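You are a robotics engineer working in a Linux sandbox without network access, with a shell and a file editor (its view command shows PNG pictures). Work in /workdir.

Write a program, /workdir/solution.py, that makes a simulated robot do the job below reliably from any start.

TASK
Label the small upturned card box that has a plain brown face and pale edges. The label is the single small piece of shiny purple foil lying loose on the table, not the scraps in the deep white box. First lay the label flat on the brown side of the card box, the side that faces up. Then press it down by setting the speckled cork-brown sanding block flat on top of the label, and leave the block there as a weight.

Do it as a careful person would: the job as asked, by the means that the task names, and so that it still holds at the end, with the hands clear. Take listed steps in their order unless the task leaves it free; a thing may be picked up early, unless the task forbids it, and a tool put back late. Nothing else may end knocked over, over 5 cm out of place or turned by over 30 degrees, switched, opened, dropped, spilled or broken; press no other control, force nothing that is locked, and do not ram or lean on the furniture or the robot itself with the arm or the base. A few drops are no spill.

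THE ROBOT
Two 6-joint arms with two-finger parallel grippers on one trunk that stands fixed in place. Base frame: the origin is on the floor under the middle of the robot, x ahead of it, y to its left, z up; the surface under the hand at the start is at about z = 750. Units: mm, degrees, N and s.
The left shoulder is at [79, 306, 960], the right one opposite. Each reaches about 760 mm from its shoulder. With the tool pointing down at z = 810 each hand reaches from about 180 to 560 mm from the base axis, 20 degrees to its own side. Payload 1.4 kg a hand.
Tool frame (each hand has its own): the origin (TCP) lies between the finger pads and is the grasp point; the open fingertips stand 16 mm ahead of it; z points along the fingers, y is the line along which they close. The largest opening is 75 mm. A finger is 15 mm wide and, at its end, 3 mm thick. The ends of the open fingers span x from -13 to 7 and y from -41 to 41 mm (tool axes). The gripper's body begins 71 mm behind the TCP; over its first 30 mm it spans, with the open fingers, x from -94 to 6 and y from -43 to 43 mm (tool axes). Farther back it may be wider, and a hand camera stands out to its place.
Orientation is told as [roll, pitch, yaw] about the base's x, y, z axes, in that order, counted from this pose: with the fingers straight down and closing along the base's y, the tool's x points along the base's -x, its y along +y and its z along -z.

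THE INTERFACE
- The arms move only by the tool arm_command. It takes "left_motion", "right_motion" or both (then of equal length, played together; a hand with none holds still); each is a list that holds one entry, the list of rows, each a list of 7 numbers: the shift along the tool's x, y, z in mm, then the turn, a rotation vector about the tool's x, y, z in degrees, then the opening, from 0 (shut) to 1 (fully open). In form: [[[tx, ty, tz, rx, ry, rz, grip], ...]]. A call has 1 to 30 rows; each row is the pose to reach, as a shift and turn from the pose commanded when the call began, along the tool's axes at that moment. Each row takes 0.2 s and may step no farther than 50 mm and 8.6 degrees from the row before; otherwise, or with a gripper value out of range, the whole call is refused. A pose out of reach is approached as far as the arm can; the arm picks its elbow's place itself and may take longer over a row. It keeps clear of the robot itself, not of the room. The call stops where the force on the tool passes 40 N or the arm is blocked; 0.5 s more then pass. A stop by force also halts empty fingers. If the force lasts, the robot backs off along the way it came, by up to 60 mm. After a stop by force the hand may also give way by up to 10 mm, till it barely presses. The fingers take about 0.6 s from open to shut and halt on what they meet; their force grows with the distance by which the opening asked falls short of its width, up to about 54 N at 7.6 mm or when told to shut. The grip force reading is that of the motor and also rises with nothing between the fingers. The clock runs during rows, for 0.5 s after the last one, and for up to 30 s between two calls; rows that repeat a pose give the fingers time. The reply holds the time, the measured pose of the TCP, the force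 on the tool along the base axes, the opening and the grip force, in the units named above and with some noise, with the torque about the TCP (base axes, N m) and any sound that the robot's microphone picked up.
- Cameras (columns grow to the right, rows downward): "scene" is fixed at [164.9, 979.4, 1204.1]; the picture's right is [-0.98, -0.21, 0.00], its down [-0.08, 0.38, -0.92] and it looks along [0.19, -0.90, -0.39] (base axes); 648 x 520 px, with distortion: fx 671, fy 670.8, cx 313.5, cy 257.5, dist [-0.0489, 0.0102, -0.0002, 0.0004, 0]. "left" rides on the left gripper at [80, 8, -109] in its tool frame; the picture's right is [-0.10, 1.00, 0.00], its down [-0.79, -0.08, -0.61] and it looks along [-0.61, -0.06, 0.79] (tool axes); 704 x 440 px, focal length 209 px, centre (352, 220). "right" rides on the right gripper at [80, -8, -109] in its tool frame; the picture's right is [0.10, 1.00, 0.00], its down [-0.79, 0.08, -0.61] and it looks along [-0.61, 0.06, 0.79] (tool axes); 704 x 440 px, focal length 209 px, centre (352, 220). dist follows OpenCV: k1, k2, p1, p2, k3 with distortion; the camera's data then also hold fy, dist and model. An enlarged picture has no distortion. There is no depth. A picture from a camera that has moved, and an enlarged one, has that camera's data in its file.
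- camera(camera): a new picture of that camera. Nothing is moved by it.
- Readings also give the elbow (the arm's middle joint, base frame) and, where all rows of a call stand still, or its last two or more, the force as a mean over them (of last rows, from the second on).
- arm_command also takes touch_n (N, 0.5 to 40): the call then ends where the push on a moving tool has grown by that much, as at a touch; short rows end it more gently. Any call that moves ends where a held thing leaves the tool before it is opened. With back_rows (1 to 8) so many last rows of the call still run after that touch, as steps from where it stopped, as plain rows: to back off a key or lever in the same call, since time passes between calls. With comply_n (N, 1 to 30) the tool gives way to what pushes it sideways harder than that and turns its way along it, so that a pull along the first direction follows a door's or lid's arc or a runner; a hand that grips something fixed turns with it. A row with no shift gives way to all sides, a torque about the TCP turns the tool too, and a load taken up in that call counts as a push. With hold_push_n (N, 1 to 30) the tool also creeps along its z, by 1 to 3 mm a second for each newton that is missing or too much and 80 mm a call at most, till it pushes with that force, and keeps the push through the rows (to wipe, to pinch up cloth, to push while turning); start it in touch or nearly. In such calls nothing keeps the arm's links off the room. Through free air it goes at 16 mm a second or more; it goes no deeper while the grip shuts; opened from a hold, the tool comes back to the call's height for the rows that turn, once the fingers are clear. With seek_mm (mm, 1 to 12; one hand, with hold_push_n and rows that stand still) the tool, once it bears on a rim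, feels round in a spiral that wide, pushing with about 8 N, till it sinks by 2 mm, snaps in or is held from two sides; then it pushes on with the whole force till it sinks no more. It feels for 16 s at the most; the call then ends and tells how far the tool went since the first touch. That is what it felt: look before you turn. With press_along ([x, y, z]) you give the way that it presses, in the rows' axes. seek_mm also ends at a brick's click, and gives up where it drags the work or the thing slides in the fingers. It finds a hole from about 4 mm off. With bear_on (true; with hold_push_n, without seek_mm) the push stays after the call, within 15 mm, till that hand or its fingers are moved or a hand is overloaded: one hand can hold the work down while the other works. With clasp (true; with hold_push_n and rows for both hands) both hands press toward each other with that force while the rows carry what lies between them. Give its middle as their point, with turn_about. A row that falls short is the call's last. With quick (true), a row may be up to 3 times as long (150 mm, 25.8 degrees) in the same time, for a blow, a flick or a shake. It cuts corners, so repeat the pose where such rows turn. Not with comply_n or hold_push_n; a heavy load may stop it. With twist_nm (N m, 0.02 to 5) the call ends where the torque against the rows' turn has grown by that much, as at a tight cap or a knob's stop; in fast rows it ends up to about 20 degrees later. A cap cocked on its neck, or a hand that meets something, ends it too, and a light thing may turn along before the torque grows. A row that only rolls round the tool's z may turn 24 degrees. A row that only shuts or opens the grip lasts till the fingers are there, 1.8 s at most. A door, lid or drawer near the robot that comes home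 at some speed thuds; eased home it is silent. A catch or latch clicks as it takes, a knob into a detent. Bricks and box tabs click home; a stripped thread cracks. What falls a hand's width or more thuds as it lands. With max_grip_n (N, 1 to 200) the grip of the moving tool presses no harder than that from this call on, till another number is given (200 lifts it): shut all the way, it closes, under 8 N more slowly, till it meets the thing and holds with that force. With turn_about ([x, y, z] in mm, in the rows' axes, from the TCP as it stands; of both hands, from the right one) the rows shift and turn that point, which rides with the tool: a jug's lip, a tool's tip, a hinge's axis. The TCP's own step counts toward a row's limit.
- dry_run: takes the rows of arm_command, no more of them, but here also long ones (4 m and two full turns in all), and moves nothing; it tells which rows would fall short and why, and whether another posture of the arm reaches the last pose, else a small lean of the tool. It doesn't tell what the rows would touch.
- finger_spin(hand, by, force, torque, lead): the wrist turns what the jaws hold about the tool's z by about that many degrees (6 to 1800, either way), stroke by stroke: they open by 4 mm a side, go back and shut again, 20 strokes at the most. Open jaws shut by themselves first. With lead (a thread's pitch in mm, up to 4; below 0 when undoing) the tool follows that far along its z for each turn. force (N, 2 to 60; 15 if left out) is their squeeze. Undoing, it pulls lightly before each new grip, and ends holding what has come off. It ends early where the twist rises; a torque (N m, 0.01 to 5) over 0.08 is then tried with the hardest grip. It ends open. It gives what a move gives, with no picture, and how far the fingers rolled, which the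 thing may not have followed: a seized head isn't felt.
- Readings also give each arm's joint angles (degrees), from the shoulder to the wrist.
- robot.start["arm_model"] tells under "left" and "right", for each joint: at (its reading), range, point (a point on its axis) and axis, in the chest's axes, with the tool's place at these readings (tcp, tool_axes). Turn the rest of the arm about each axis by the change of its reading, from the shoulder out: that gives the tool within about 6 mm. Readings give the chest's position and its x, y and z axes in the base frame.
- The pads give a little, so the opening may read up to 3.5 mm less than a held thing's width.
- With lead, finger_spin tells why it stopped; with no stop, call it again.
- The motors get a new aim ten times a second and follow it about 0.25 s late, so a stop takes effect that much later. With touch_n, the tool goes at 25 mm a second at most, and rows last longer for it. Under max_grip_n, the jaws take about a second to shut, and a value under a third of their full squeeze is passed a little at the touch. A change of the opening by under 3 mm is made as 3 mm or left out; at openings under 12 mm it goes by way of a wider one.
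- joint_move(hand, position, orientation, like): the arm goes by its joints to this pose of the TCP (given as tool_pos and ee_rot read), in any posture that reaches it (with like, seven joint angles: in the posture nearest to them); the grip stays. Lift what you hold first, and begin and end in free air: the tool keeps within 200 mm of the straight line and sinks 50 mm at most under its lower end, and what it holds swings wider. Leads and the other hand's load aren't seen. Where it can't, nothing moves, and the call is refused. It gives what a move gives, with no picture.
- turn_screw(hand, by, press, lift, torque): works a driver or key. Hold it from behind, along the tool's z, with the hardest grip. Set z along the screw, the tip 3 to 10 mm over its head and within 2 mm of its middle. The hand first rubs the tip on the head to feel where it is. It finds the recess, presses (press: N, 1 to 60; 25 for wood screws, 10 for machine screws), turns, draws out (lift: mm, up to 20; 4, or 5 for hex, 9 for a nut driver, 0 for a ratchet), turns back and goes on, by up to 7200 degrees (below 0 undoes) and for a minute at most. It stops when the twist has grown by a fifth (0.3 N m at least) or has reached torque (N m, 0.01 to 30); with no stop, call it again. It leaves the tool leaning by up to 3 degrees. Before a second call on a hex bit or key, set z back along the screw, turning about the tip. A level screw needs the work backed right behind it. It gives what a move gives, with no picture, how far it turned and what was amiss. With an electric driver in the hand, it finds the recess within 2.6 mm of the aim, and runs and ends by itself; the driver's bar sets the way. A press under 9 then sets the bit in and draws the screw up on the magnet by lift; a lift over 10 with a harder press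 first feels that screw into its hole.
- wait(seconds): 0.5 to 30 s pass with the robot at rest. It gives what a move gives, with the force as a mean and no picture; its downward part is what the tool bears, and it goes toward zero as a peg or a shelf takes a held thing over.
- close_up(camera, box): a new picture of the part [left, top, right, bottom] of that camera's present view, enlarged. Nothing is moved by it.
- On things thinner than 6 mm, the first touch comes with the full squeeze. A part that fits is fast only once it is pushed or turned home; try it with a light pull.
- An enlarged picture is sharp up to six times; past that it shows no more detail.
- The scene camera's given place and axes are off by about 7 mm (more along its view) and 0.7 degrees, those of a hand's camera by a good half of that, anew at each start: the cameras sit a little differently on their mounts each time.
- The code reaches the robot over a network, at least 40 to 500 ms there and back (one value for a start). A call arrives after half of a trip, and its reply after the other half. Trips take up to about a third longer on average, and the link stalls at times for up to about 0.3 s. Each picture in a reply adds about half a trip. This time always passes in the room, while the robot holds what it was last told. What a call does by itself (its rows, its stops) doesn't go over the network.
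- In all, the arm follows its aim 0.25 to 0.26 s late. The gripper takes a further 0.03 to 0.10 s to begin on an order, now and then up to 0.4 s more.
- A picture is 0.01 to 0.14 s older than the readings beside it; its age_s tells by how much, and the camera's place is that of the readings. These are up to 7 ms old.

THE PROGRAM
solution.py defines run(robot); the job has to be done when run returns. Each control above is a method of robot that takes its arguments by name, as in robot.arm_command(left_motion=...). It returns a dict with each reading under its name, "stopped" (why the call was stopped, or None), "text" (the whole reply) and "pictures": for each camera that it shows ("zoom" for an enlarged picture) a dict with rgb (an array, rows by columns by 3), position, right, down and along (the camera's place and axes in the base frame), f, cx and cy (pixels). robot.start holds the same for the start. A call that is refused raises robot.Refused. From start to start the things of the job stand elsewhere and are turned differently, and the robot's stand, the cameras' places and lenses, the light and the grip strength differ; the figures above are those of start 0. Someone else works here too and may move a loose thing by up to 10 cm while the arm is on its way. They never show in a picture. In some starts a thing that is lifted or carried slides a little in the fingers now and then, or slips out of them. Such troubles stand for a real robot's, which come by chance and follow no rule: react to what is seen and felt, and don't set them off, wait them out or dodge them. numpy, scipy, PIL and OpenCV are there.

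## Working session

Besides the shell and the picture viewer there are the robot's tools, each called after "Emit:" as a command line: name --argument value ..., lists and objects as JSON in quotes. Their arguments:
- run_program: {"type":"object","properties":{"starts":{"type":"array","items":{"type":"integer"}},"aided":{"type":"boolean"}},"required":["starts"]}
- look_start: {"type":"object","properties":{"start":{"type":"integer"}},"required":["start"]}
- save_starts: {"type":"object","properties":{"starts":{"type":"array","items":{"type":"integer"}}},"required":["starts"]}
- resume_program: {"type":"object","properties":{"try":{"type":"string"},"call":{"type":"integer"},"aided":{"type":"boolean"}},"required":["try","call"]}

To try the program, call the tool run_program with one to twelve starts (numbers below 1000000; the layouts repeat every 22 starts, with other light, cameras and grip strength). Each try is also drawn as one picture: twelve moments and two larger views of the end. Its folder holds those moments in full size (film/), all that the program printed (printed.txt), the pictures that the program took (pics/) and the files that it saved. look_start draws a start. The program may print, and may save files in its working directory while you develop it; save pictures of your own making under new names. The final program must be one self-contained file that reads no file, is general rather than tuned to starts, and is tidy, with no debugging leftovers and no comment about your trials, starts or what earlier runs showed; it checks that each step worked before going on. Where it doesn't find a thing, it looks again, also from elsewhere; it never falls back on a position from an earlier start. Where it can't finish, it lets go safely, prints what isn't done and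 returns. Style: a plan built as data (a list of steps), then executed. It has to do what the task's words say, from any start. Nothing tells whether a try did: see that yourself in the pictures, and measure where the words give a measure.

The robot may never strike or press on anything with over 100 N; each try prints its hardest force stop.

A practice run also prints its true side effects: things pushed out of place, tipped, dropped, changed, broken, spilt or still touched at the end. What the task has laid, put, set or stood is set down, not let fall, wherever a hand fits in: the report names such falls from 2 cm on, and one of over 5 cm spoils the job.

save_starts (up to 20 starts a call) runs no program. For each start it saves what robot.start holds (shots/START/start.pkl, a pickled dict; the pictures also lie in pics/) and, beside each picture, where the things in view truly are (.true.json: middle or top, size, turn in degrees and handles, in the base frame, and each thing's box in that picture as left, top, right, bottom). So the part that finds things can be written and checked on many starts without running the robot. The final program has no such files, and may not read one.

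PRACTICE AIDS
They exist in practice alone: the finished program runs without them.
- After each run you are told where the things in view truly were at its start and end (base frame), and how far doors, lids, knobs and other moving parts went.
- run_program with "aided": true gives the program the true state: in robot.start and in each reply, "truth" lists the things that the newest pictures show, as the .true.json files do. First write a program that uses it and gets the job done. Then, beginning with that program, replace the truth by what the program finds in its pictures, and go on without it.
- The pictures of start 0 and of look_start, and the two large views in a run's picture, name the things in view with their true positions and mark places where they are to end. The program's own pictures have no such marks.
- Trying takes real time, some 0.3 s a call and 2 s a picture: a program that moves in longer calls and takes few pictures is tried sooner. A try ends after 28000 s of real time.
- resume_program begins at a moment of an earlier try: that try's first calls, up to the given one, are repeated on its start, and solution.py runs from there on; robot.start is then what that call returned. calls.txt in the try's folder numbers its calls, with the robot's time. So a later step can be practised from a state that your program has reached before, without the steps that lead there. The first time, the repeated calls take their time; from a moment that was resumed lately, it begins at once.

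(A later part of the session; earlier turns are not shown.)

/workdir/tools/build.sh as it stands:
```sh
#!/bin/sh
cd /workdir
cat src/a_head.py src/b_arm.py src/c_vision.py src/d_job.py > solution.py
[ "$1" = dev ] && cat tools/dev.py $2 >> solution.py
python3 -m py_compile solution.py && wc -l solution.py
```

```bash
cd /workdir; cat src_v4/d_job.py
```

```text
# ---------------------------------------------------------------- handling

LIGHT, FIRM = 4.5, 14.0  # pushes, in N
PINCHES = 3 * [(5.0, 28.0)] + [(8.0, 28.0), (11.0, 31.0), (14.0, 36.0)]  # push and spread, for one attempt each


def rub(arm, opening, offset):
    """Move the fingertips on the label, which lies at this offset. If it follows one alone, that one bears too hard."""
    travel = opening - arm.opening
    arm.grip(*np.linspace(arm.opening, opening, round(abs(travel) / 5) + 1)[1:])
    new_offset = label_offset(arm.look())
    if offset is not None and new_offset is not None:
        arm.ease(np.clip(2 * (new_offset[1] - offset[1]) / travel, -1, 1))


def draw_out(arm, hand, opening):
    """Press firmly where the fingertips rest and part them, so that they draw the foil between them flat."""
    arm.bear_down(hand._replace(xy=arm.position[:2]), FIRM)
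    rub(arm, opening, label_offset(arm.look()))


def pinch_label(job, arm, hand):
    """Press both fingertips on the foil and draw them together, so that they hold it by a low ridge."""
    push, spread = PINCHES[min(job.missed_pinches, len(PINCHES) - 1)]
    spread = max(16.0, spread - max(0.0, 0.9 * LABEL.length - job.sheet.length))  # less if it has a ridge already
    arm.grip(spread)
    arm.bear_down(hand, push)
    arm.calibration.learn_height(arm.linkage.pose(arm.joints)[0][2], hand.z)
    rub(arm, 0.0, offset_in(arm.place, hand.xy))
    job.label_smoothed, job.strokes = False, 0
    job.missed_pinches = job.missed_pinches + 1 if arm.width < SHUT else 0
    if job.missed_pinches:
        arm.grip(spread)
        raise Setback("the fingertips slid over the label")


def spread_label(arm, hand):
    arm.bear_down(hand, LIGHT)
    arm.let_go(6.0, 12.0)
    draw_out(arm, hand, 36.0)


def clasp_block(job, arm, hand):
    arm.move(above(hand), hand.yaw, arm.CREEP)
    if arm.position[2] > hand.z + 10:
        raise Setback("the fingers met something beside the sanding block")
    arm.grip(BLOCK.width + 6, BLOCK.width, BLOCK.width - 12)


def release_block(arm, hand):
    """Let go at the first light touch: a push on the block would squeeze the foil out from under it."""
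    arm.touch_lightly(hand)
    arm.let_go(OPEN)


Grasp = namedtuple("Grasp", "hold hover half_width take release measure")

GRASPS = {
    LABEL: Grasp(Hold((0.0, 0.0), 90.0, 1.0), 20.0, 52.0, pinch_label, spread_label, label_hold),
    BLOCK: Grasp(Hold((4.0, 0.0), 0.0, 10.0), 34.0, 74.0, clasp_block, release_block, block_hold),
}
Way = namedtuple("Way", "cost yaw pitch")

PITCHES = np.arange(0.0, 25.0, 3.0)
EASY_PITCH = 12.0
HAND_MIDDLE, HAND_LENGTH = 37.0, 105.0  # the hand at the height of the box, ahead of tips that are on the table
PARKING = {"left": (260.0, 340.0, 975.0), "right": (260.0, -330.0, 975.0)}
VANTAGE_POINTS = {"left": [(330.0, 230.0), (310.0, 420.0), (300.0, 60.0), (410.0, 300.0), (230.0, 250.0)],
                  "right": [(240.0, -120.0), (330.0, -240.0), (320.0, -80.0)]}
VANTAGE_Z = 950.0
MOST_SHIFT = 140.0  # a sighting farther from a thing's known place counts only once it has been missed there
FLAT = 6 * [0.85] + 6 * [0.74]  # for each stroke in turn, the openness from which the label does not need it


class Job:
    """The two arms, what is known of the three things, and the moves that the steps are made of."""

    def __init__(self, robot):
        self.left, self.right = Arm(robot, "left"), Arm(robot, "right")
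        self.places = {}
        self.origins = []  # places from which things were taken
        self.parked = set()
        self.sheet = None  # the label as it was last seen lying
        self.label_smoothed, self.strokes, self.missed_pinches = False, 0, 0
        for arm in (self.right, self.left):
            self.note(View(arm, robot.start["pictures"][arm.side]))

    # looking

    def note(self, view):
        """Take in what a picture shows; tell the places of the things in it that are not held."""
        arm, seen, known = view.arm, {}, self.places.get
        if arm.load is not None:
            self.check_load(view)
            view.hide(arm.load, held_place(arm.place, arm.hold))
        held = (self.left.load, self.right.load)
        stacked = BLOCK not in held and known(BOX) and find_block_on(view, known(BOX), known(BLOCK))
        if stacked:
            view.hide(BLOCK, stacked)
        seen[BOX] = find_solid(view, BOX, known(BOX))
        if BLOCK not in held:
            seen[BLOCK] = stacked or find_solid(view, BLOCK, known(BLOCK))
        sheet = LABEL not in held and find_label(view, seen[BOX] or known(BOX), known(LABEL))
        if sheet:
            seen[LABEL], self.sheet = sheet.place, sheet
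        elif stacked and self.is_on_box(LABEL):
            seen[LABEL] = foil_beside(view, stacked)
        seen = {thing: place for thing, place in seen.items()
                if place and distance(place.xy, known(thing, place).xy) < MOST_SHIFT}
        for thing in filter(self.is_on_box, (LABEL, BLOCK)):
            self.places[thing] = carried(known(thing), known(BOX), seen.get(BOX, known(BOX)))
        self.places.update(seen)
        return seen

    def check_load(self, view):
        arm, thing = view.arm, view.arm.load
        hold = GRASPS[thing].measure(view)
        if hold is None:
            self.places[thing] = held_place(arm.place, arm.hold)._replace(z=TABLE_Z)  # the first place to look
            arm.let_go(OPEN)
            raise Setback(f"the {thing.name} is not in the hand")
        arm.hold = hold

    def look(self, arm):
        return self.note(arm.look())

    def use(self, arm):
        """Get the other hand out of the way."""
        self.park(self.right if arm is self.left else self.left)
        self.parked.discard(arm)
        return arm

    def park(self, arm):
        if arm not in self.parked:
            x, y, z = PARKING[arm.side]
            arm.travel([*arm.position[:2], z], arm.yaw)
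            arm.travel([x, y, z], 0.0, upright=True)
            self.parked.add(arm)

    def survey(self, arm, xy):
        """Look over the table from high up."""
        self.use(arm).travel([*xy, VANTAGE_Z], arm.heading(np.array(xy)), upright=True)
        view = arm.look()
        self.note(view)
        return view

    def locate(self, thing):
        """The thing's last known place; if there is none, both hands search the table."""
        for arm in (self.left, self.right):
            for xy in VANTAGE_POINTS[arm.side]:
                if thing not in self.places:
                    self.survey(arm, xy)
        if thing not in self.places:
            raise Setback(f"the {thing.name} is nowhere to be seen")
        return self.places[thing]

    def viewpoints(self, arm, thing, yaw):
        """Where to hold the hand to see a thing, best first. A block in the hand hides what is right below it."""
        place = self.locate(thing)
        offsets = [(25.0, -110.0), (25.0, 110.0), (110.0, 0.0)] if arm.load is BLOCK else [(25.0, 0.0), (70.0, 0.0)]
        yaws = [arm.heading(place.xy)] if yaw is None else [yaw, arm.heading(place.xy)]
        z = max(TRAVEL_Z, place.z + thing.height + 70)
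        points = [moved(Place(place.xy, yaw, z), offset) for yaw in yaws for offset in offsets]
        if arm.load is BLOCK:  # it hangs low, so it rather stays on the side from which it comes
            origin = self.origins[-1].xy
            points.sort(key=lambda point: distance(point.xy, origin) > distance(place.xy, origin) + 45)
        return [point for point in points if arm.reaches(above(point), point.yaw)] or points

    def inspect(self, arm, thing, yaw=None):
        """Measure a thing's place from near by. If it is not there, search for it and try again."""
        for _ in range(3):
            place = self.locate(thing)
            for point in self.viewpoints(arm, thing, yaw)[:2]:
                self.use(arm).travel(above(point), point.yaw, upright=True)
                seen = self.look(arm).get(thing)
                if seen:
                    break
            if seen is None:
                del self.places[thing]
            elif distance(seen.xy, place.xy) < 45:
                return seen
        raise Setback(f"the {thing.name} is not where it seemed to be")

    # reaching

    def way_to(self, arm, thing, place, hold, pitches=PITCHES):
        """The yaw and pitch that suit the hand best for a thing at a place, or None if it cannot get there."""
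        grasp, heading, box, ways = GRASPS[thing], arm.heading(place.xy), self.places.get(BOX), []
        first = hand_place(place, hold, heading).yaw
        for yaw in (first, first + 180):
            hand = hand_place(place, hold, yaw)
            body = rectangle(moved(hand, (HAND_MIDDLE, 0.0)), HAND_LENGTH, 2 * grasp.half_width)
            if box and place.z < BOX_TOP and gap(body[:, :2], rectangle(box, BOX.length, BOX.width)[:, :2]) < 0:
                continue
            for pitch in pitches:
                if all(arm.reaches(above(hand, height), yaw, pitch) for height in (grasp.hover, -10.0)):
                    ways.append(Way(pitch + abs(wrap(yaw - heading + 15)) / 100, yaw, pitch))
                    break
        return min(ways, default=None)

    def way_to_pick(self, arm, thing):
        """The block stays level only if the hand keeps its pitch, so that has to do for the way to the label too."""
        hold = GRASPS[thing].hold
        onward = thing is BLOCK and arm is self.left and self.is_on_box(LABEL) \
            and self.way_to(arm, thing, self.places[LABEL], hold)
        return self.way_to(arm, thing, self.places[thing], hold, PITCHES[PITCHES >= (onward.pitch if onward else 0)])

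    def yaw_to_put(self, arm, place):
        """How to turn the hand for a place. If it cannot get there with its present hold, it gives that hold up."""
        thing = arm.load
        way = self.way_to(arm, thing, place, arm.hold, [arm.pitch, *(PITCHES if thing is LABEL else ())])
        if way is None:
            self.put_aside(arm)
            raise Setback(f"the {arm.side} hand cannot bring the {thing.name} to {np.round(place.xy)}")
        arm.pitch = way.pitch
        return way.yaw

    def hover_over(self, arm, thing):
        """Bring the open hand to rest just over a thing, by sight; tell where the thing lies."""
        grasp, place = GRASPS[thing], self.inspect(arm, thing)
        way = self.way_to_pick(arm, thing)
        if way is None:
            raise Setback(f"the {arm.side} hand cannot get at the {thing.name}")
        hand = hand_place(place, grasp.hold, way.yaw)
        arm.pitch = way.pitch
        arm.travel(above(hand, grasp.hover), hand.yaw)
        for _ in range(4):
            arm.settle(above(hand, grasp.hover), hand.yaw, arm.CARRY)
            seen = self.look(arm).get(thing)
            if seen is None or distance(seen.xy, place.xy) > 25 or abs(wrap(seen.yaw - place.yaw, 180)) > 20:
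                raise Setback(f"the {thing.name} has gone from under the hand")
            hand = hand_place(seen, grasp.hold, hand.yaw)
            if distance(hand.xy, arm.position[:2]) < 4.5 and abs(wrap(hand.yaw - arm.yaw)) < 4:
                return seen
        raise Setback(f"the hand does not come to rest over the {thing.name}")

    def pick(self, arm, thing):
        """Take a thing from where it lies, lift it and see that it is held."""
        grasp, place = GRASPS[thing], self.hover_over(arm, thing)
        grasp.take(self, arm, hand_place(place, grasp.hold, arm.yaw))
        arm.load, arm.hold = thing, grasp.hold._replace(below=arm.position[2] - place.z)
        self.origins.append(self.places.pop(thing))
        arm.move(above(arm.place, 20.0), pace=arm.CREEP)
        arm.rise()
        self.look(arm)

    def put(self, arm, place, yaw):
        """Lower the held thing until it rests at a place, let go and lift the hand away."""
        thing, hand, before = arm.load, hand_place(place, arm.hold, yaw), dict(self.places)
        if distance(arm.position[:2], hand.xy) > 60:
            arm.travel(above(hand), hand.yaw)
        arm.settle(above(hand, 30.0), hand.yaw)
        for other, seen in self.look(arm).items():
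            if other is BOX and place.z == BOX_TOP and distance(seen.xy, before[BOX].xy) > 12:
                raise Setback("the card box has been moved")
        GRASPS[thing].release(arm, hand_place(place, arm.hold, yaw))
        self.places[thing] = place
        self.withdraw(arm, thing)

    def stroke_label(self, arm, edge):
        """Draw the label flat along an edge (1, -1), or else slide it to the middle of the box."""
        label = self.hover_over(arm, LABEL)
        hand = moved(hand_place(label, GRASPS[LABEL].hold, arm.yaw), (edge * (self.sheet.width / 2 - 11), 0.0))
        arm.grip(np.clip(self.sheet.length - 28, 14.0, 34.0))
        arm.bear_down(hand, LIGHT)
        if edge:
            draw_out(arm, hand, arm.opening + 20)
        else:
            goal = hand._replace(xy=hand.xy + 1.3 * (self.places[BOX].xy - label.xy))
            arm.move(above(goal, -arm.depth_for(goal, LIGHT)), hand.yaw, arm.CREEP)
        self.withdraw(arm, LABEL)
        self.inspect(arm, LABEL, hand.yaw)

    def withdraw(self, arm, thing):
        arm.move(above(arm.place, thing.height + 8), pace=arm.CREEP)
        arm.rise()
        arm.grip(OPEN)

    def free_places(self, arm, reachers, views, count=20, cell=5.0):
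        """Places for the held thing, on bare cloth among the known things and near these arms; the best first."""
        grid = table_grid(cell)
        bare = sum(view.sample(np.where(view.cloth, 1, -1) * ~view.hidden, grid, TABLE_Z) for view in views) > 0.5
        room = cell * cv2.distanceTransform(grown(shrunk(grown(bare, 1), 2), 1).astype(np.uint8), cv2.DIST_L2, 5)
        known = np.array([place.xy for place in (*self.origins, *self.places.values())])
        on_table = ((grid > known.min(axis=0) - 25) & (grid < known.max(axis=0) + 25)).all(axis=-1)
        far = np.max([np.linalg.norm(grid - other.linkage.foot, axis=-1) for other in reachers], axis=0)
        merit = np.where(on_table & (room > arm.load.length / 2 + 10),
                         np.minimum(room, 90.0) - 0.5 * np.maximum(far - 420, 0), -np.inf)
        for _ in range(count):
            index = np.unravel_index(merit.argmax(), merit.shape)
            if merit[index] == -np.inf:
                return
            yield Place(grid[index], np.mean([other.heading(grid[index]) for other in reachers]) + arm.hold.turn,
                        TABLE_Z)
            merit[np.linalg.norm(grid - grid[index], axis=-1) < 20] = -np.inf

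    def put_aside(self, arm, *others):
        """Set what a hand holds on the table, where the other arms reach it too, or else back where it came from."""
        thing, views = arm.load, []
        if thing is None:
            return
        for xy in VANTAGE_POINTS[arm.side]:
            views.append(self.survey(arm, xy))
            for place in self.free_places(arm, (arm, *others), views):
                way = self.way_to(arm, thing, place, arm.hold, [arm.pitch])
                if way and all(self.way_to(other, thing, place, GRASPS[thing].hold, [0.0, EASY_PITCH])
                               for other in others):
                    return self.put(arm, place, way.yaw)
        way = self.way_to(arm, thing, self.origins[-1], arm.hold, [arm.pitch])
        self.put(arm, self.origins[-1], way.yaw if way else arm.yaw)

    def regain(self, arm):
        """After a setback: lift the hand and see what it still holds."""
        if arm.load is not None:
            self.check_load(arm.look())
        arm.rise()
        if arm.load is None and arm.opening < OPEN:
            arm.grip(OPEN)

    # what has been achieved

    def is_on_box(self, thing):
        return BOX in self.places and thing in self.places and self.places[thing].z == BOX_TOP

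    def box_is_free(self):
        return BOX in self.places and not self.is_on_box(BLOCK)

    def is_at_hand(self, thing):
        """Whether both hands are free and the left one is well placed to take the thing."""
        if thing not in self.places or self.left.load or self.right.load:
            return False
        left, right = (self.way_to_pick(arm, thing) for arm in (self.left, self.right))
        return bool(left) and left.pitch <= max(EASY_PITCH, right.pitch if right else np.inf)

    def label_is_laid(self):
        return self.is_on_box(LABEL) and self.label_smoothed and lies_on(self.places[BOX], self.places[LABEL].xy, 26.0)

    def block_is_set(self):
        """Whether the block stands well within the box's rim and covers the label."""
        if not (self.label_is_laid() and self.is_on_box(BLOCK)):
            return False
        box, block, label = (self.places[thing] for thing in (BOX, BLOCK, LABEL))
        return lies_on(box, block.xy, 20.0) and bool((np.abs(offset_in(block, label.xy)) < [20.0, 12.0]).all())


# ---------------------------------------------------------------- the steps

def find_box(job):
    job.inspect(job.left, BOX)


def free_box(job):
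    """A block that has come to stand amiss on the box is lifted off again."""
    if job.is_on_box(BLOCK):
        job.pick(job.left, BLOCK)


def bring_near(job, thing):
    """If a thing lies too far off for the left hand, the right one sets it down between the two."""
    job.put_aside(job.left)
    if job.right.load is None:
        xy = job.locate(thing).xy
        if job.is_at_hand(thing):
            return
        arm = min(job.left, job.right, key=lambda arm: distance(arm.linkage.foot, xy))
        shift = distance(job.inspect(arm, thing).xy, xy)
        if job.is_at_hand(thing) and (arm is job.left or shift > 30):  # the two hands' sightings differ a little
            return
        job.pick(job.right, thing)
    job.put_aside(job.right, job.left)
    job.inspect(job.right, thing)


def pick_up(job, thing):
    job.pick(job.left, thing)


def lay_label(job):
    arm = job.left
    yaw = job.yaw_to_put(arm, job.locate(BOX)._replace(z=BOX_TOP))
    face = job.inspect(arm, BOX, yaw)._replace(z=BOX_TOP)
    job.put(arm, face, job.yaw_to_put(arm, face))
    job.inspect(arm, LABEL, arm.yaw)


def smooth_label(job):
    """Draw out what is left of the ridge at either edge of the label, and keep it in the middle of the box."""
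    job.put_aside(job.left)
    for _ in range(2 * len(FLAT)):
        if distance(job.locate(LABEL).xy, job.locate(BOX).xy) > 14:
            job.stroke_label(job.left, 0)
        elif job.strokes < len(FLAT) and job.sheet.openness < FLAT[job.strokes]:
            job.strokes += 1
            job.stroke_label(job.left, 1 if job.strokes % 2 else -1)
    if job.sheet.openness < FLAT[-1]:
        print("The label keeps a crease that stroking does not take out.")
    job.label_smoothed = True


def weigh_down(job):
    arm = job.left
    label = job.inspect(arm, LABEL, job.yaw_to_put(arm, job.places[LABEL]))
    if not job.label_is_laid():
        raise Setback("the label no longer lies in the middle of the box")
    job.put(arm, label, job.yaw_to_put(arm, label))
    job.inspect(arm, BLOCK, arm.yaw)


def clear_hands(job):
    job.park(job.left)
    job.park(job.right)


Step = namedtuple("Step", "name action arguments achieved")

PLAN = [
    Step("find the card box", find_box, (), lambda job: BOX in job.places),
    Step("have its brown face free", free_box, (), Job.box_is_free),
    Step("bring the label within reach", bring_near, (LABEL,),
         lambda job: job.box_is_free() and job.is_at_hand(LABEL)),
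    Step("pick up the label", pick_up, (LABEL,), lambda job: job.left.load is LABEL),
    Step("lay the label on the box", lay_label, (), lambda job: job.box_is_free() and job.is_on_box(LABEL)),
    Step("smooth the label out", smooth_label, (), lambda job: job.box_is_free() and job.label_is_laid()),
    Step("bring the block within reach", bring_near, (BLOCK,),
         lambda job: job.box_is_free() and job.label_is_laid() and job.is_at_hand(BLOCK)),
    Step("pick up the block", pick_up, (BLOCK,), lambda job: job.label_is_laid() and job.left.load is BLOCK),
    Step("set the block on the label", weigh_down, (), Job.block_is_set),
    Step("take the hands clear", clear_hands, (), lambda job: job.block_is_set() and len(job.parked) == 2),
]
MOST_SETBACKS = 12


def succeeds(robot, name, action, *arguments):
    try:
        action(*arguments)
        return True
    except (Setback, robot.Refused) as trouble:
        print(f"{name}: {trouble}")
        return False


def carry_out(step, job):
    step.action(job, *step.arguments)
    if not step.achieved(job):
        raise Setback("the check afterwards failed")


def run(robot):
    job, index, setbacks = Job(robot), 0, 0
    arms = (job.left, job.right)
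    while index < len(PLAN) and setbacks <= MOST_SETBACKS:
        if not succeeds(robot, PLAN[index].name, carry_out, PLAN[index], job):
            setbacks += 1
            for arm in arms:
                succeeds(robot, "recover", job.regain, arm)
        index = max((i + 1 for i, step in enumerate(PLAN) if step.achieved(job)), default=0)
    if index == len(PLAN):
        print("Done: the label lies on the box, under the sanding block.")
        return
    for arm in arms:
        succeeds(robot, "put down what is held", job.put_aside, arm)
        succeeds(robot, "take the hand clear", job.park, arm)
    print("Not done:", "; ".join(step.name for step in PLAN[index:]))
```

```bash
cd /workdir; cat tools/dev.py; cat tools/s2.sh; diff src/d_job.py src_v4/d_job.py | head -300
```

```text
# ================= DEV WRAPPER =================
import pickle, time, traceback
np.set_printoptions(precision=1, suppress=True, linewidth=220, sign=' ')
_L = open('dev.txt', 'w'); _LOG = []; _VIEWS = []; _S = dict(truth={}, t=0, n=0)
def _p(*a):
    print('%3d %5.1f' % (_S['n'], _S['t']), *a, file=_L, flush=True)
def _lyaw(t):
    c = np.array(t['own_corners']); return bearing((c[2] - c[1] + c[3] - c[0])[:2])
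def _truth(o):
    for t in o.get('truth') or []:
        if t['name'] == 'offcut of foil' and t['centre'][2] > 900 and t['centre'][0] > 380 and t['centre'][1] < -100: continue
        for k, th in (('offcut of foil', LABEL), ('upturned card box', BOX), ('sanding block', BLOCK)):
            if t['name'] == k: _S['truth'][th] = t
def _tr(th):
    t = _S['truth'].get(th)
    if not t: return ''
    if th is LABEL:
        c = t.get('own_corners') or t.get('corners') or []
        c = np.array(c); y = bearing((c[2] - c[1] + c[3] - c[0])[:2])
        return 'foil%s L%.0f/%.0f W%.0f/%.0f y%.0f z%s o%.2f' % ([int(q) for q in t['centre']], distance(c[0,:2],c[3,:2]), distance(c[1,:2],c[2,:2]), distance(c[0,:2],c[1,:2]), distance(c[2,:2],c[3,:2]), y, [int(q) for q in c[:,2] - c[:,2].min()], t.get('lies_open'))
    return '%s%s y%s ft%s' % (th.name[:4], t['centre'], t.get('yaw'), t.get('foot_top_z'))
class _Robot:
    def __init__(s, r): s.r = r; s.start = r.start; s.Refused = r.Refused; _truth(r.start); _LOG.append(dict(r.start))
    def __getattr__(s, n):
        def f(**k):
            o = getattr(s.r, n)(**k); _S['n'] += 1; _S['t'] = o.get('t', _S['t']); _truth(o); _S['last'] = o
            _LOG.append({**o, 'call': (n, k)}); return o
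        return f
def _wrap(cls, name, after):
    f = getattr(cls, name) if not isinstance(cls, dict) else cls[name]
    def g(*a, **k):
        r = f(*a, **k); after(r, *a, **k); return r
    if isinstance(cls, dict): cls[name] = g
    else: setattr(cls, name, g)
def _F(a): return np.array(_S['last'][a.side + '_ft_force'])
_wrap(Arm, 'move', lambda r, a, p, yaw=None, pace=36, **o: _p(a.side[0], 'move' + (' TOUCH %s ' % r + str(_S['last']['stopped'])[:150] + _tr(LABEL) if o else ''), np.array(p, float), 'y%.0f p%.0f v%d' % (a.yaw, a.pitch, pace), 'err', a.position - p, 'dy%.1f' % (0 if yaw is None else wrap(a.yaw - yaw)), 'F', _F(a), 'w%.1f' % a.width, _tr(a.load) if a.load else ''))
_fl = Arm._fly
def _fly(a, p, y, v):
    _mv = a.move; box = []
    def mv(*x, **k):
        r = _mv(*x, **k); box.append((r, a.aim.copy())); return r
    a.move = mv
    try: _fl(a, p, y, v)
    finally: del a.move
    ang = np.linalg.norm(rotation_vector(a.pose()[1] @ a.pose(box[0][0])[1].T))
    if not np.allclose(box[0][1], a.aim): _p('#### RESYNC', a.position, np.array(p), 'ang%.1f' % ang)
    elif ang > 1.2: _p('   ang%.1f' % ang)
Arm._fly = _fly
_wrap(Arm, 'grip', lambda r, a, *o: _p(a.side[0], 'grip', o[-1], 'w', a.width, 'F', _F(a)[2], a.position, _tr(LABEL), _tr(BLOCK)))
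_wrap(Calibration, 'learn_height', lambda r, c, a, b: _p('   learn_height', c.bias))
_wrap(Arm, '_play', lambda r, a, aims, o: len(aims) == 1 and _p('    step z%.1f' % a.position[2], 'F', _F(a), _tr(BLOCK), _tr(LABEL)[:20]))
_wrap(Job, 'withdraw', lambda r, j, a, t: _p('####   withdrawn', _tr(t)))
def _note(r, job, view):
    a = view.arm; c = a.calibration; s = ''
    for th, pl in r.items():
        t = _S['truth'].get(th)
        s += ' %s' % th.name[:4] + (str(np.r_[pl.xy - t['centre'][:2], wrap(pl.yaw - (_lyaw(t) if th is LABEL else t['yaw']) - (90 if th is BOX else 0), 180)]) if t else '@' + str(np.r_[pl.xy, pl.yaw])) + ('^' if pl.z > 760 else '')
    _p(a.side[0], 'LOOK', s, 'len%.0f o%.2f' % (job.sheet.length, job.sheet.openness) if LABEL in r else '', '| b', c.bias, 'sd', np.sqrt(np.diag(c.spread)), 'tw%.1f' % c.twist, 'm', c.mount - c.nominal_mount, len(c.mount_shifts), ('hold %s %.1f' % (np.array(a.hold.offset), a.hold.below)) if a.hold else '')
_wrap(Job, 'note', _note)
_vi = View.__init__
def _vinit(v, arm, pic):
    import copy
    c = arm.calibration
    _VIEWS.append(dict(n=_S['n'], side=arm.side, pic=pic, joints=arm.joints.copy(), width=arm.width, pitch=arm.pitch, load=arm.load and arm.load.name, hold=arm.hold and tuple(arm.hold), white=arm.white,
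                       cal={k: copy.deepcopy(x) for k, x in c.__dict__.items() if k != 'sightings'}, truth={k.name: x for k, x in _S['truth'].items()},
                       places={k.name: tuple(x) for k, x in _S['job'].places.items()} if 'job' in _S else {}))
    _vi(v, arm, pic)
View.__init__ = _vinit
_ji = Job.__init__
def _jinit(j, r):
    _ji(j, r); _S['job'] = j
Job.__init__ = _jinit
def _step(s):
    def act(job, *a):
        _p('=====', s.name)
        try:
            s.action(job, *a)
            if s.name[:3] in ('pic', 'lay', 'set', 'smo'): _p('####', s.name[:4], _tr(LABEL), _tr(BLOCK) if s.name[:3] == 'set' else '')
        except Exception as e:
            _p('####!!!!!', s.name, repr(e), _tr(LABEL)); raise
    return s._replace(action=act)
PLAN[:] = [_step(s) for s in PLAN]
_run = run
def run(robot):
    try: _run(_Robot(robot))
    except Exception: traceback.print_exc(); _p(traceback.format_exc())
    finally:
        _p('#### END', 't%.0f' % _S['t'], _tr(LABEL), _tr(BOX), _tr(BLOCK))
        pickle.dump(dict(start={k: v for k, v in _LOG[0].items()}, views=_VIEWS, log=[{k: v for k, v in o.items() if k != 'pictures'} for o in _LOG]), open('dev.pkl', 'wb'))
_bd = Arm.bear_down
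def _bear(a, hand, push, search=12.0):
    _bd(a, hand, push, search)
    t = _S['truth'].get(LABEL)
    if t and a.opening > 5:
        C = np.array(t['own_corners']); k = np.linalg.norm(C[:, :2] - a.position[:2], axis=1).argmin(); out = -np.sign(offset_in(a.place, t['centre'][:2])[1])
        _p('#### DOWN c%d' % k, offset_in(a.place, C[k, :2]) * [1, out], 'h%.0f out%d roll%.1f push%.0f F%.0f p%d rel%.0f' % (C[k, 2] - hand.z + 1, out, a.roll, push, _F(a)[2], a.pitch, wrap(a.yaw - a.heading(a.position))))
Arm.bear_down = _bear
_wrap(Arm, 'grip', lambda r, a, *o: o[-1] == 0 and _p('#### SHUT w%.1f' % a.width, _tr(LABEL)))
sh /workdir/tools/sum.sh "$@" | sed -E 's/ ft\[.*//; s/ sand\[.*//; s/foil//; s/Setback//' | grep -vE "withdrawn" | cut -c1-140
3,7c3,4
< SPREAD = 26.0  # opening with which the fingers come down, one on the label and one beyond its corner
< CORNER = np.array([1.0, 3.0])  # where that corner is then: ahead of the tips' middle, and toward the outer finger
< PINCHES = [(5.0, 0.8), (7.0, 1.8), (7.0, 0.0), (10.0, 1.0)]  # push in N and roll onto the inner finger, tried in turn
< CORNER_HOLDS = [Hold((CORNER[0] - 7.0 * side * hand, (CORNER[1] - 41.0) * side), 45.0 * hand, 1.0)
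<                 for side in (1, -1) for hand in (1, -1)]
---
> LIGHT, FIRM = 4.5, 14.0  # pushes, in N
> PINCHES = 3 * [(5.0, 28.0)] + [(8.0, 28.0), (11.0, 31.0), (14.0, 36.0)]  # push and spread, for one attempt each
10,14c7,19
< def corner_offset(sheet, hand):
<     """How far the label's nearest corner lies from where it should be for a pinch by this hand."""
<     outward = -np.sign(offset_in(hand, sheet.place.xy)[1])
<     outline = offset_in(hand, sheet.outline)
<     return outline[np.argmax(outward * outline[:, 1])] - CORNER * [1, outward]
---
> def rub(arm, opening, offset):
>     """Move the fingertips on the label, which lies at this offset. If it follows one alone, that one bears too hard."""
>     travel = opening - arm.opening
>     arm.grip(*np.linspace(arm.opening, opening, round(abs(travel) / 5) + 1)[1:])
>     new_offset = label_offset(arm.look())
>     if offset is not None and new_offset is not None:
>         arm.ease(np.clip(2 * (new_offset[1] - offset[1]) / travel, -1, 1))
> 
> 
> def draw_out(arm, hand, opening):
>     """Press firmly where the fingertips rest and part them, so that they draw the foil between them flat."""
>     arm.bear_down(hand._replace(xy=arm.position[:2]), FIRM)
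>     rub(arm, opening, label_offset(arm.look()))
18,26c23,26
<     """One fingertip draws a corner of the foil against the other. Only that corner is creased; tell the hold."""
<     push, roll = PINCHES[job.missed_pinches % len(PINCHES)]
<     hand = moved(hand, corner_offset(job.sheet, hand))
<     hold = hold_of(hand, job.sheet.place)
<     inward = np.sign(hold.offset[1])
<     job.missed_pinches, job.label_draped = job.missed_pinches + 1, False
<     arm.roll = arm.LEVEL - inward * roll
<     arm.grip(SPREAD)
<     arm.move(above(hand, 14.0), hand.yaw, arm.SLOW)
---
>     """Press both fingertips on the foil and draw them together, so that they hold it by a low ridge."""
>     push, spread = PINCHES[min(job.missed_pinches, len(PINCHES) - 1)]
>     spread = max(16.0, spread - max(0.0, 0.9 * LABEL.length - job.sheet.length))  # less if it has a ridge already
>     arm.grip(spread)
29,31c29,34
<     arm.grip(*np.linspace(SPREAD, 0.0, 6)[1:])
<     arm.roll = arm.LEVEL
<     return hold._replace(offset=hold.offset - [0.0, inward * 8.0])
---
>     rub(arm, 0.0, offset_in(arm.place, hand.xy))
>     job.label_smoothed, job.strokes = False, 0
>     job.missed_pinches = job.missed_pinches + 1 if arm.width < SHUT else 0
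>     if job.missed_pinches:
>         arm.grip(spread)
>         raise Setback("the fingertips slid over the label")
34,38c37,38
< def drape_label(arm, hand):
<     """Come down aslant, so that the hanging foil trails behind the fingers and is drawn out flat."""
<     arm.move(above(moved(hand, arm.hold.offset), 30.0 + DROOP), hand.yaw, arm.SLOW)
<     arm.move(above(hand, 8.0), hand.yaw, arm.SLOW)
<     arm.bear_down(hand, 4.5)
---
> def spread_label(arm, hand):
>     arm.bear_down(hand, LIGHT)
39a40
>     draw_out(arm, hand, 36.0)
47d47
<     return GRASPS[BLOCK].holds[0]._replace(below=arm.position[2] - job.places[BLOCK].z)
56c56
< Grasp = namedtuple("Grasp", "holds hover opening take release measure")
---
> Grasp = namedtuple("Grasp", "hold hover half_width take release measure")
59,60c59,60
<     LABEL: Grasp(CORNER_HOLDS, 36.0, SPREAD, pinch_label, drape_label, label_hold),
<     BLOCK: Grasp([Hold((4.0, 0.0), 0.0, 10.0)], 34.0, OPEN, clasp_block, release_block, block_hold),
---
>     LABEL: Grasp(Hold((0.0, 0.0), 90.0, 1.0), 20.0, 52.0, pinch_label, spread_label, label_hold),
>     BLOCK: Grasp(Hold((4.0, 0.0), 0.0, 10.0), 34.0, 74.0, clasp_block, release_block, block_hold),
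62c62
< Way = namedtuple("Way", "cost yaw pitch hold")
---
> Way = namedtuple("Way", "cost yaw pitch")
65a66
> HAND_MIDDLE, HAND_LENGTH = 37.0, 105.0  # the hand at the height of the box, ahead of tips that are on the table
71c72
< FLAT = 0.7  # least openness of a label that lies flat
---
> FLAT = 6 * [0.85] + 6 * [0.74]  # for each stroke in turn, the openness from which the label does not need it
83c84
<         self.label_draped, self.missed_pinches = False, 0
---
>         self.label_smoothed, self.strokes, self.missed_pinches = False, 0, 0
185,202c186,193
<     def room_for(self, hand, thing):
<         """The least gap between a hand that is down at a thing and the other things; it widens toward its body."""
<         gaps = [100.0]
<         for other in {BOX, BLOCK} & set(self.places) - {thing}:
<             height = self.places[other].z + other.height - hand.z
<             if height > 0:
<                 length, width = 20 + 1.15 * height, GRASPS[thing].opening + 12 + 0.85 * height
<                 body = rectangle(moved(hand, (length / 2 - 10, 0.0)), length, width)
<                 gaps.append(gap(body[:, :2], rectangle(self.places[other], other.length, other.width)[:, :2]))
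<         return min(gaps)
< 
<     def ways_to(self, arm, thing, place, holds, pitches=PITCHES):
<         """The holds and yaws with which the hand gets to a thing at a place, each with the least pitch."""
<         heading, heights = arm.heading(place.xy), (GRASPS[thing].hover, -10.0)
<         for hold, turn in product(holds, (0.0, 180.0)):
<             hand = hand_place(place, hold, place.yaw - hold.turn + turn)
<             room = self.room_for(hand, thing)
<             if room < 0 or place.z == BOX_TOP and not lies_on(self.places[BOX], hand.xy, 8.0):
---
>     def way_to(self, arm, thing, place, hold, pitches=PITCHES):
>         """The yaw and pitch that suit the hand best for a thing at a place, or None if it cannot get there."""
>         grasp, heading, box, ways = GRASPS[thing], arm.heading(place.xy), self.places.get(BOX), []
>         first = hand_place(place, hold, heading).yaw
>         for yaw in (first, first + 180):
>             hand = hand_place(place, hold, yaw)
>             body = rectangle(moved(hand, (HAND_MIDDLE, 0.0)), HAND_LENGTH, 2 * grasp.half_width)
>             if box and place.z < BOX_TOP and gap(body[:, :2], rectangle(box, BOX.length, BOX.width)[:, :2]) < 0:
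205,207c196,197
<                 if all(arm.reaches(above(hand, height), hand.yaw, pitch) for height in heights):
<                     cost = pitch + abs(wrap(hand.yaw - heading + 15)) / 100 + max(0.0, 20 - room) / 10
<                     yield Way(cost, hand.yaw, pitch, hold)
---
>                 if all(arm.reaches(above(hand, height), yaw, pitch) for height in (grasp.hover, -10.0)):
>                     ways.append(Way(pitch + abs(wrap(yaw - heading + 15)) / 100, yaw, pitch))
209,211c199
< 
<     def way_to(self, arm, thing, place, holds, pitches=PITCHES):
<         return min(self.ways_to(arm, thing, place, holds, pitches), key=lambda way: way.cost, default=None)
---
>         return min(ways, default=None)
214,223c202,206
<         """The best way to take a thing from where it lies, or None."""
<         place, holds = self.places[thing], GRASPS[thing].holds
<         if thing is LABEL:  # a corner that is whole is better than one that has been folded in
<             def cost(way):
<                 fault = np.linalg.norm(corner_offset(self.sheet, hand_place(self.sheet.place, way.hold, way.yaw)))
<                 return way.cost + max(0.0, fault - 4)
<             return min(self.ways_to(arm, thing, place, holds), key=cost, default=None)
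<         # the block stays level only if the hand keeps its pitch, so that has to do for the way to the label too
<         onward = arm is self.left and self.is_on_box(LABEL) and self.way_to(arm, thing, self.places[LABEL], holds)
<         return self.way_to(arm, thing, place, holds, PITCHES[PITCHES >= (onward.pitch if onward else 0)])
---
>         """The block stays level only if the hand keeps its pitch, so that has to do for the way to the label too."""
>         hold = GRASPS[thing].hold
>         onward = thing is BLOCK and arm is self.left and self.is_on_box(LABEL) \
>             and self.way_to(arm, thing, self.places[LABEL], hold)
>         return self.way_to(arm, thing, self.places[thing], hold, PITCHES[PITCHES >= (onward.pitch if onward else 0)])
228c211
<         way = self.way_to(arm, thing, place, [arm.hold], [arm.pitch, *(PITCHES if thing is LABEL else ())])
---
>         way = self.way_to(arm, thing, place, arm.hold, [arm.pitch, *(PITCHES if thing is LABEL else ())])
236,237c219,220
<         """Bring the open hand to rest just over a thing, by sight; tell where it is to take the thing."""
<         height, place = GRASPS[thing].hover, self.inspect(arm, thing)
---
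>         """Bring the open hand to rest just over a thing, by sight; tell where the thing lies."""
>         grasp, place = GRASPS[thing], self.inspect(arm, thing)
241c224
<         hand = hand_place(place, way.hold, way.yaw)
---
>         hand = hand_place(place, grasp.hold, way.yaw)
243c226
<         arm.travel(above(hand, height), hand.yaw)
---
>         arm.travel(above(hand, grasp.hover), hand.yaw)
245c228
<             arm.settle(above(hand, height), hand.yaw, arm.CARRY)
---
>             arm.settle(above(hand, grasp.hover), hand.yaw, arm.CARRY)
249,251c232,234
<             hand = hand_place(seen, way.hold, hand.yaw)
<             if distance(hand.xy, arm.position[:2]) < 4.5 + 3 * (thing is LABEL) and abs(wrap(hand.yaw - arm.yaw)) < 4 + 3 * (thing is LABEL):
<                 return hand
---
>             hand = hand_place(seen, grasp.hold, hand.yaw)
>             if distance(hand.xy, arm.position[:2]) < 4.5 and abs(wrap(hand.yaw - arm.yaw)) < 4:
>                 return seen
256c239,241
<         arm.hold, arm.load = GRASPS[thing].take(self, arm, self.hover_over(arm, thing)), thing
---
>         grasp, place = GRASPS[thing], self.hover_over(arm, thing)
>         grasp.take(self, arm, hand_place(place, grasp.hold, arm.yaw))
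>         arm.load, arm.hold = thing, grasp.hold._replace(below=arm.position[2] - place.z)
267c252
<         arm.settle(above(hand, 30.0 + arm.droop), hand.yaw)
---
>         arm.settle(above(hand, 30.0), hand.yaw)
274a260,273
>     def stroke_label(self, arm, edge):
>         """Draw the label flat along an edge (1, -1), or else slide it to the middle of the box."""
>         label = self.hover_over(arm, LABEL)
>         hand = moved(hand_place(label, GRASPS[LABEL].hold, arm.yaw), (edge * (self.sheet.width / 2 - 11), 0.0))
>         arm.grip(np.clip(self.sheet.length - 28, 14.0, 34.0))
>         arm.bear_down(hand, LIGHT)
>         if edge:
>             draw_out(arm, hand, arm.opening + 20)
>         else:
>             goal = hand._replace(xy=hand.xy + 1.3 * (self.places[BOX].xy - label.xy))
>             arm.move(above(goal, -arm.depth_for(goal, LIGHT)), hand.yaw, arm.CREEP)
>         self.withdraw(arm, LABEL)
>         self.inspect(arm, LABEL, hand.yaw)
> 
306,307c305,306
<                 way = self.way_to(arm, thing, place, [arm.hold], [arm.pitch])
<                 if way and all(self.way_to(other, thing, place, GRASPS[thing].holds, [0.0, EASY_PITCH])
---
>                 way = self.way_to(arm, thing, place, arm.hold, [arm.pitch])
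>                 if way and all(self.way_to(other, thing, place, GRASPS[thing].hold, [0.0, EASY_PITCH])
310c309
<         way = self.way_to(arm, thing, self.origins[-1], [arm.hold], [arm.pitch])
---
>         way = self.way_to(arm, thing, self.origins[-1], arm.hold, [arm.pitch])
337c336
<         return self.is_on_box(LABEL) and self.label_draped and lies_on(self.places[BOX], self.places[LABEL].xy, 26.0)
---
>         return self.is_on_box(LABEL) and self.label_smoothed and lies_on(self.places[BOX], self.places[LABEL].xy, 26.0)
384,385c383,397
<     job.label_draped = True
<     job.inspect(arm, LABEL)
---
>     job.inspect(arm, LABEL, arm.yaw)
> 
> 
> def smooth_label(job):
>     """Draw out what is left of the ridge at either edge of the label, and keep it in the middle of the box."""
>     job.put_aside(job.left)
>     for _ in range(2 * len(FLAT)):
>         if distance(job.locate(LABEL).xy, job.locate(BOX).xy) > 14:
>             job.stroke_label(job.left, 0)
>         elif job.strokes < len(FLAT) and job.sheet.openness < FLAT[job.strokes]:
>             job.strokes += 1
>             job.stroke_label(job.left, 1 if job.strokes % 2 else -1)
>     if job.sheet.openness < FLAT[-1]:
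>         print("The label keeps a crease that stroking does not take out.")
>     job.label_smoothed = True
410c422,423
<     Step("lay the label on the box", lay_label, (), lambda job: job.box_is_free() and job.label_is_laid()),
---
>     Step("lay the label on the box", lay_label, (), lambda job: job.box_is_free() and job.is_on_box(LABEL)),
>     Step("smooth the label out", smooth_label, (), lambda job: job.box_is_free() and job.label_is_laid()),
```

```bash
cd /workdir; mkdir -p src_corner; cp src/* src_corner/; cp tools/dev.py tools/dev_corner.py; cp src_v4/* src/; 
python3 - <<'E'
import glob
s=open(glob.glob('/workdir/runs/046_start*/solution.py')[0]).read()
i=s.index('# ================= DEV WRAPPER')
open('/workdir/tools/dev.py','w').write('\n\n'+s[i:])
E
diff tools/dev.py tools/dev_corner.py; sh tools/build.sh; awk 'length>120' solution.py | wc -l; python3 -m pyflakes solution.py 2>&1 | head; cat tools/sum.sh
```

```text
92,100c92,100
< _rub = rub
< def rub(arm, opening, offset):
<     def C(): return np.array(_S['truth'][LABEL]['own_corners'], float)
<     r0, A, o0 = arm.roll, arm.pose()[1], arm.opening; c = A[:2, 1]; h0 = arm.position; f = _F(arm)[2] if 'left_ft_force' in _S['last'] else 0
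<     try: a = np.sort(C()[:, :2] @ c)
<     except Exception: return _rub(arm, opening, offset)
<     _rub(arm, opening, offset); b = np.sort(C()[:, :2] @ c); h = (arm.position - h0)[:2] @ c
<     _p('#### RUB %.0f>%.0f roll %.1f>%.1f true share %.1f gain %.0f hand %.0f' % (o0, opening, r0, arm.roll, 2 * ((b - a).mean() - h) / (opening - o0), (b - a)[2:].mean() - (b - a)[:2].mean(), h), re.sub(r' z\[.*?\]', '', _tr(LABEL)))
< import re
---
> _bd = Arm.bear_down
> def _bear(a, hand, push, search=12.0):
>     _bd(a, hand, push, search)
>     t = _S['truth'].get(LABEL)
>     if t and a.opening > 5:
>         C = np.array(t['own_corners']); k = np.linalg.norm(C[:, :2] - a.position[:2], axis=1).argmin(); out = -np.sign(offset_in(a.place, t['centre'][:2])[1])
>         _p('#### DOWN c%d' % k, offset_in(a.place, C[k, :2]) * [1, out], 'h%.0f out%d roll%.1f push%.0f F%.0f p%d rel%.0f' % (C[k, 2] - hand.z + 1, out, a.roll, push, _F(a)[2], a.pitch, wrap(a.yaw - a.heading(a.position))))
> Arm.bear_down = _bear
> _wrap(Arm, 'grip', lambda r, a, *o: o[-1] == 0 and _p('#### SHUT w%.1f' % a.width, _tr(LABEL)))
1237 solution.py
0
python3.13: No module named pyflakes
for d in "$@"; do echo "--- $d"; grep -E "####|Trace|Error" $d/dev.txt | sed -E 's/^ *[0-9]+ +[0-9.]+ #+//' ; done
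```

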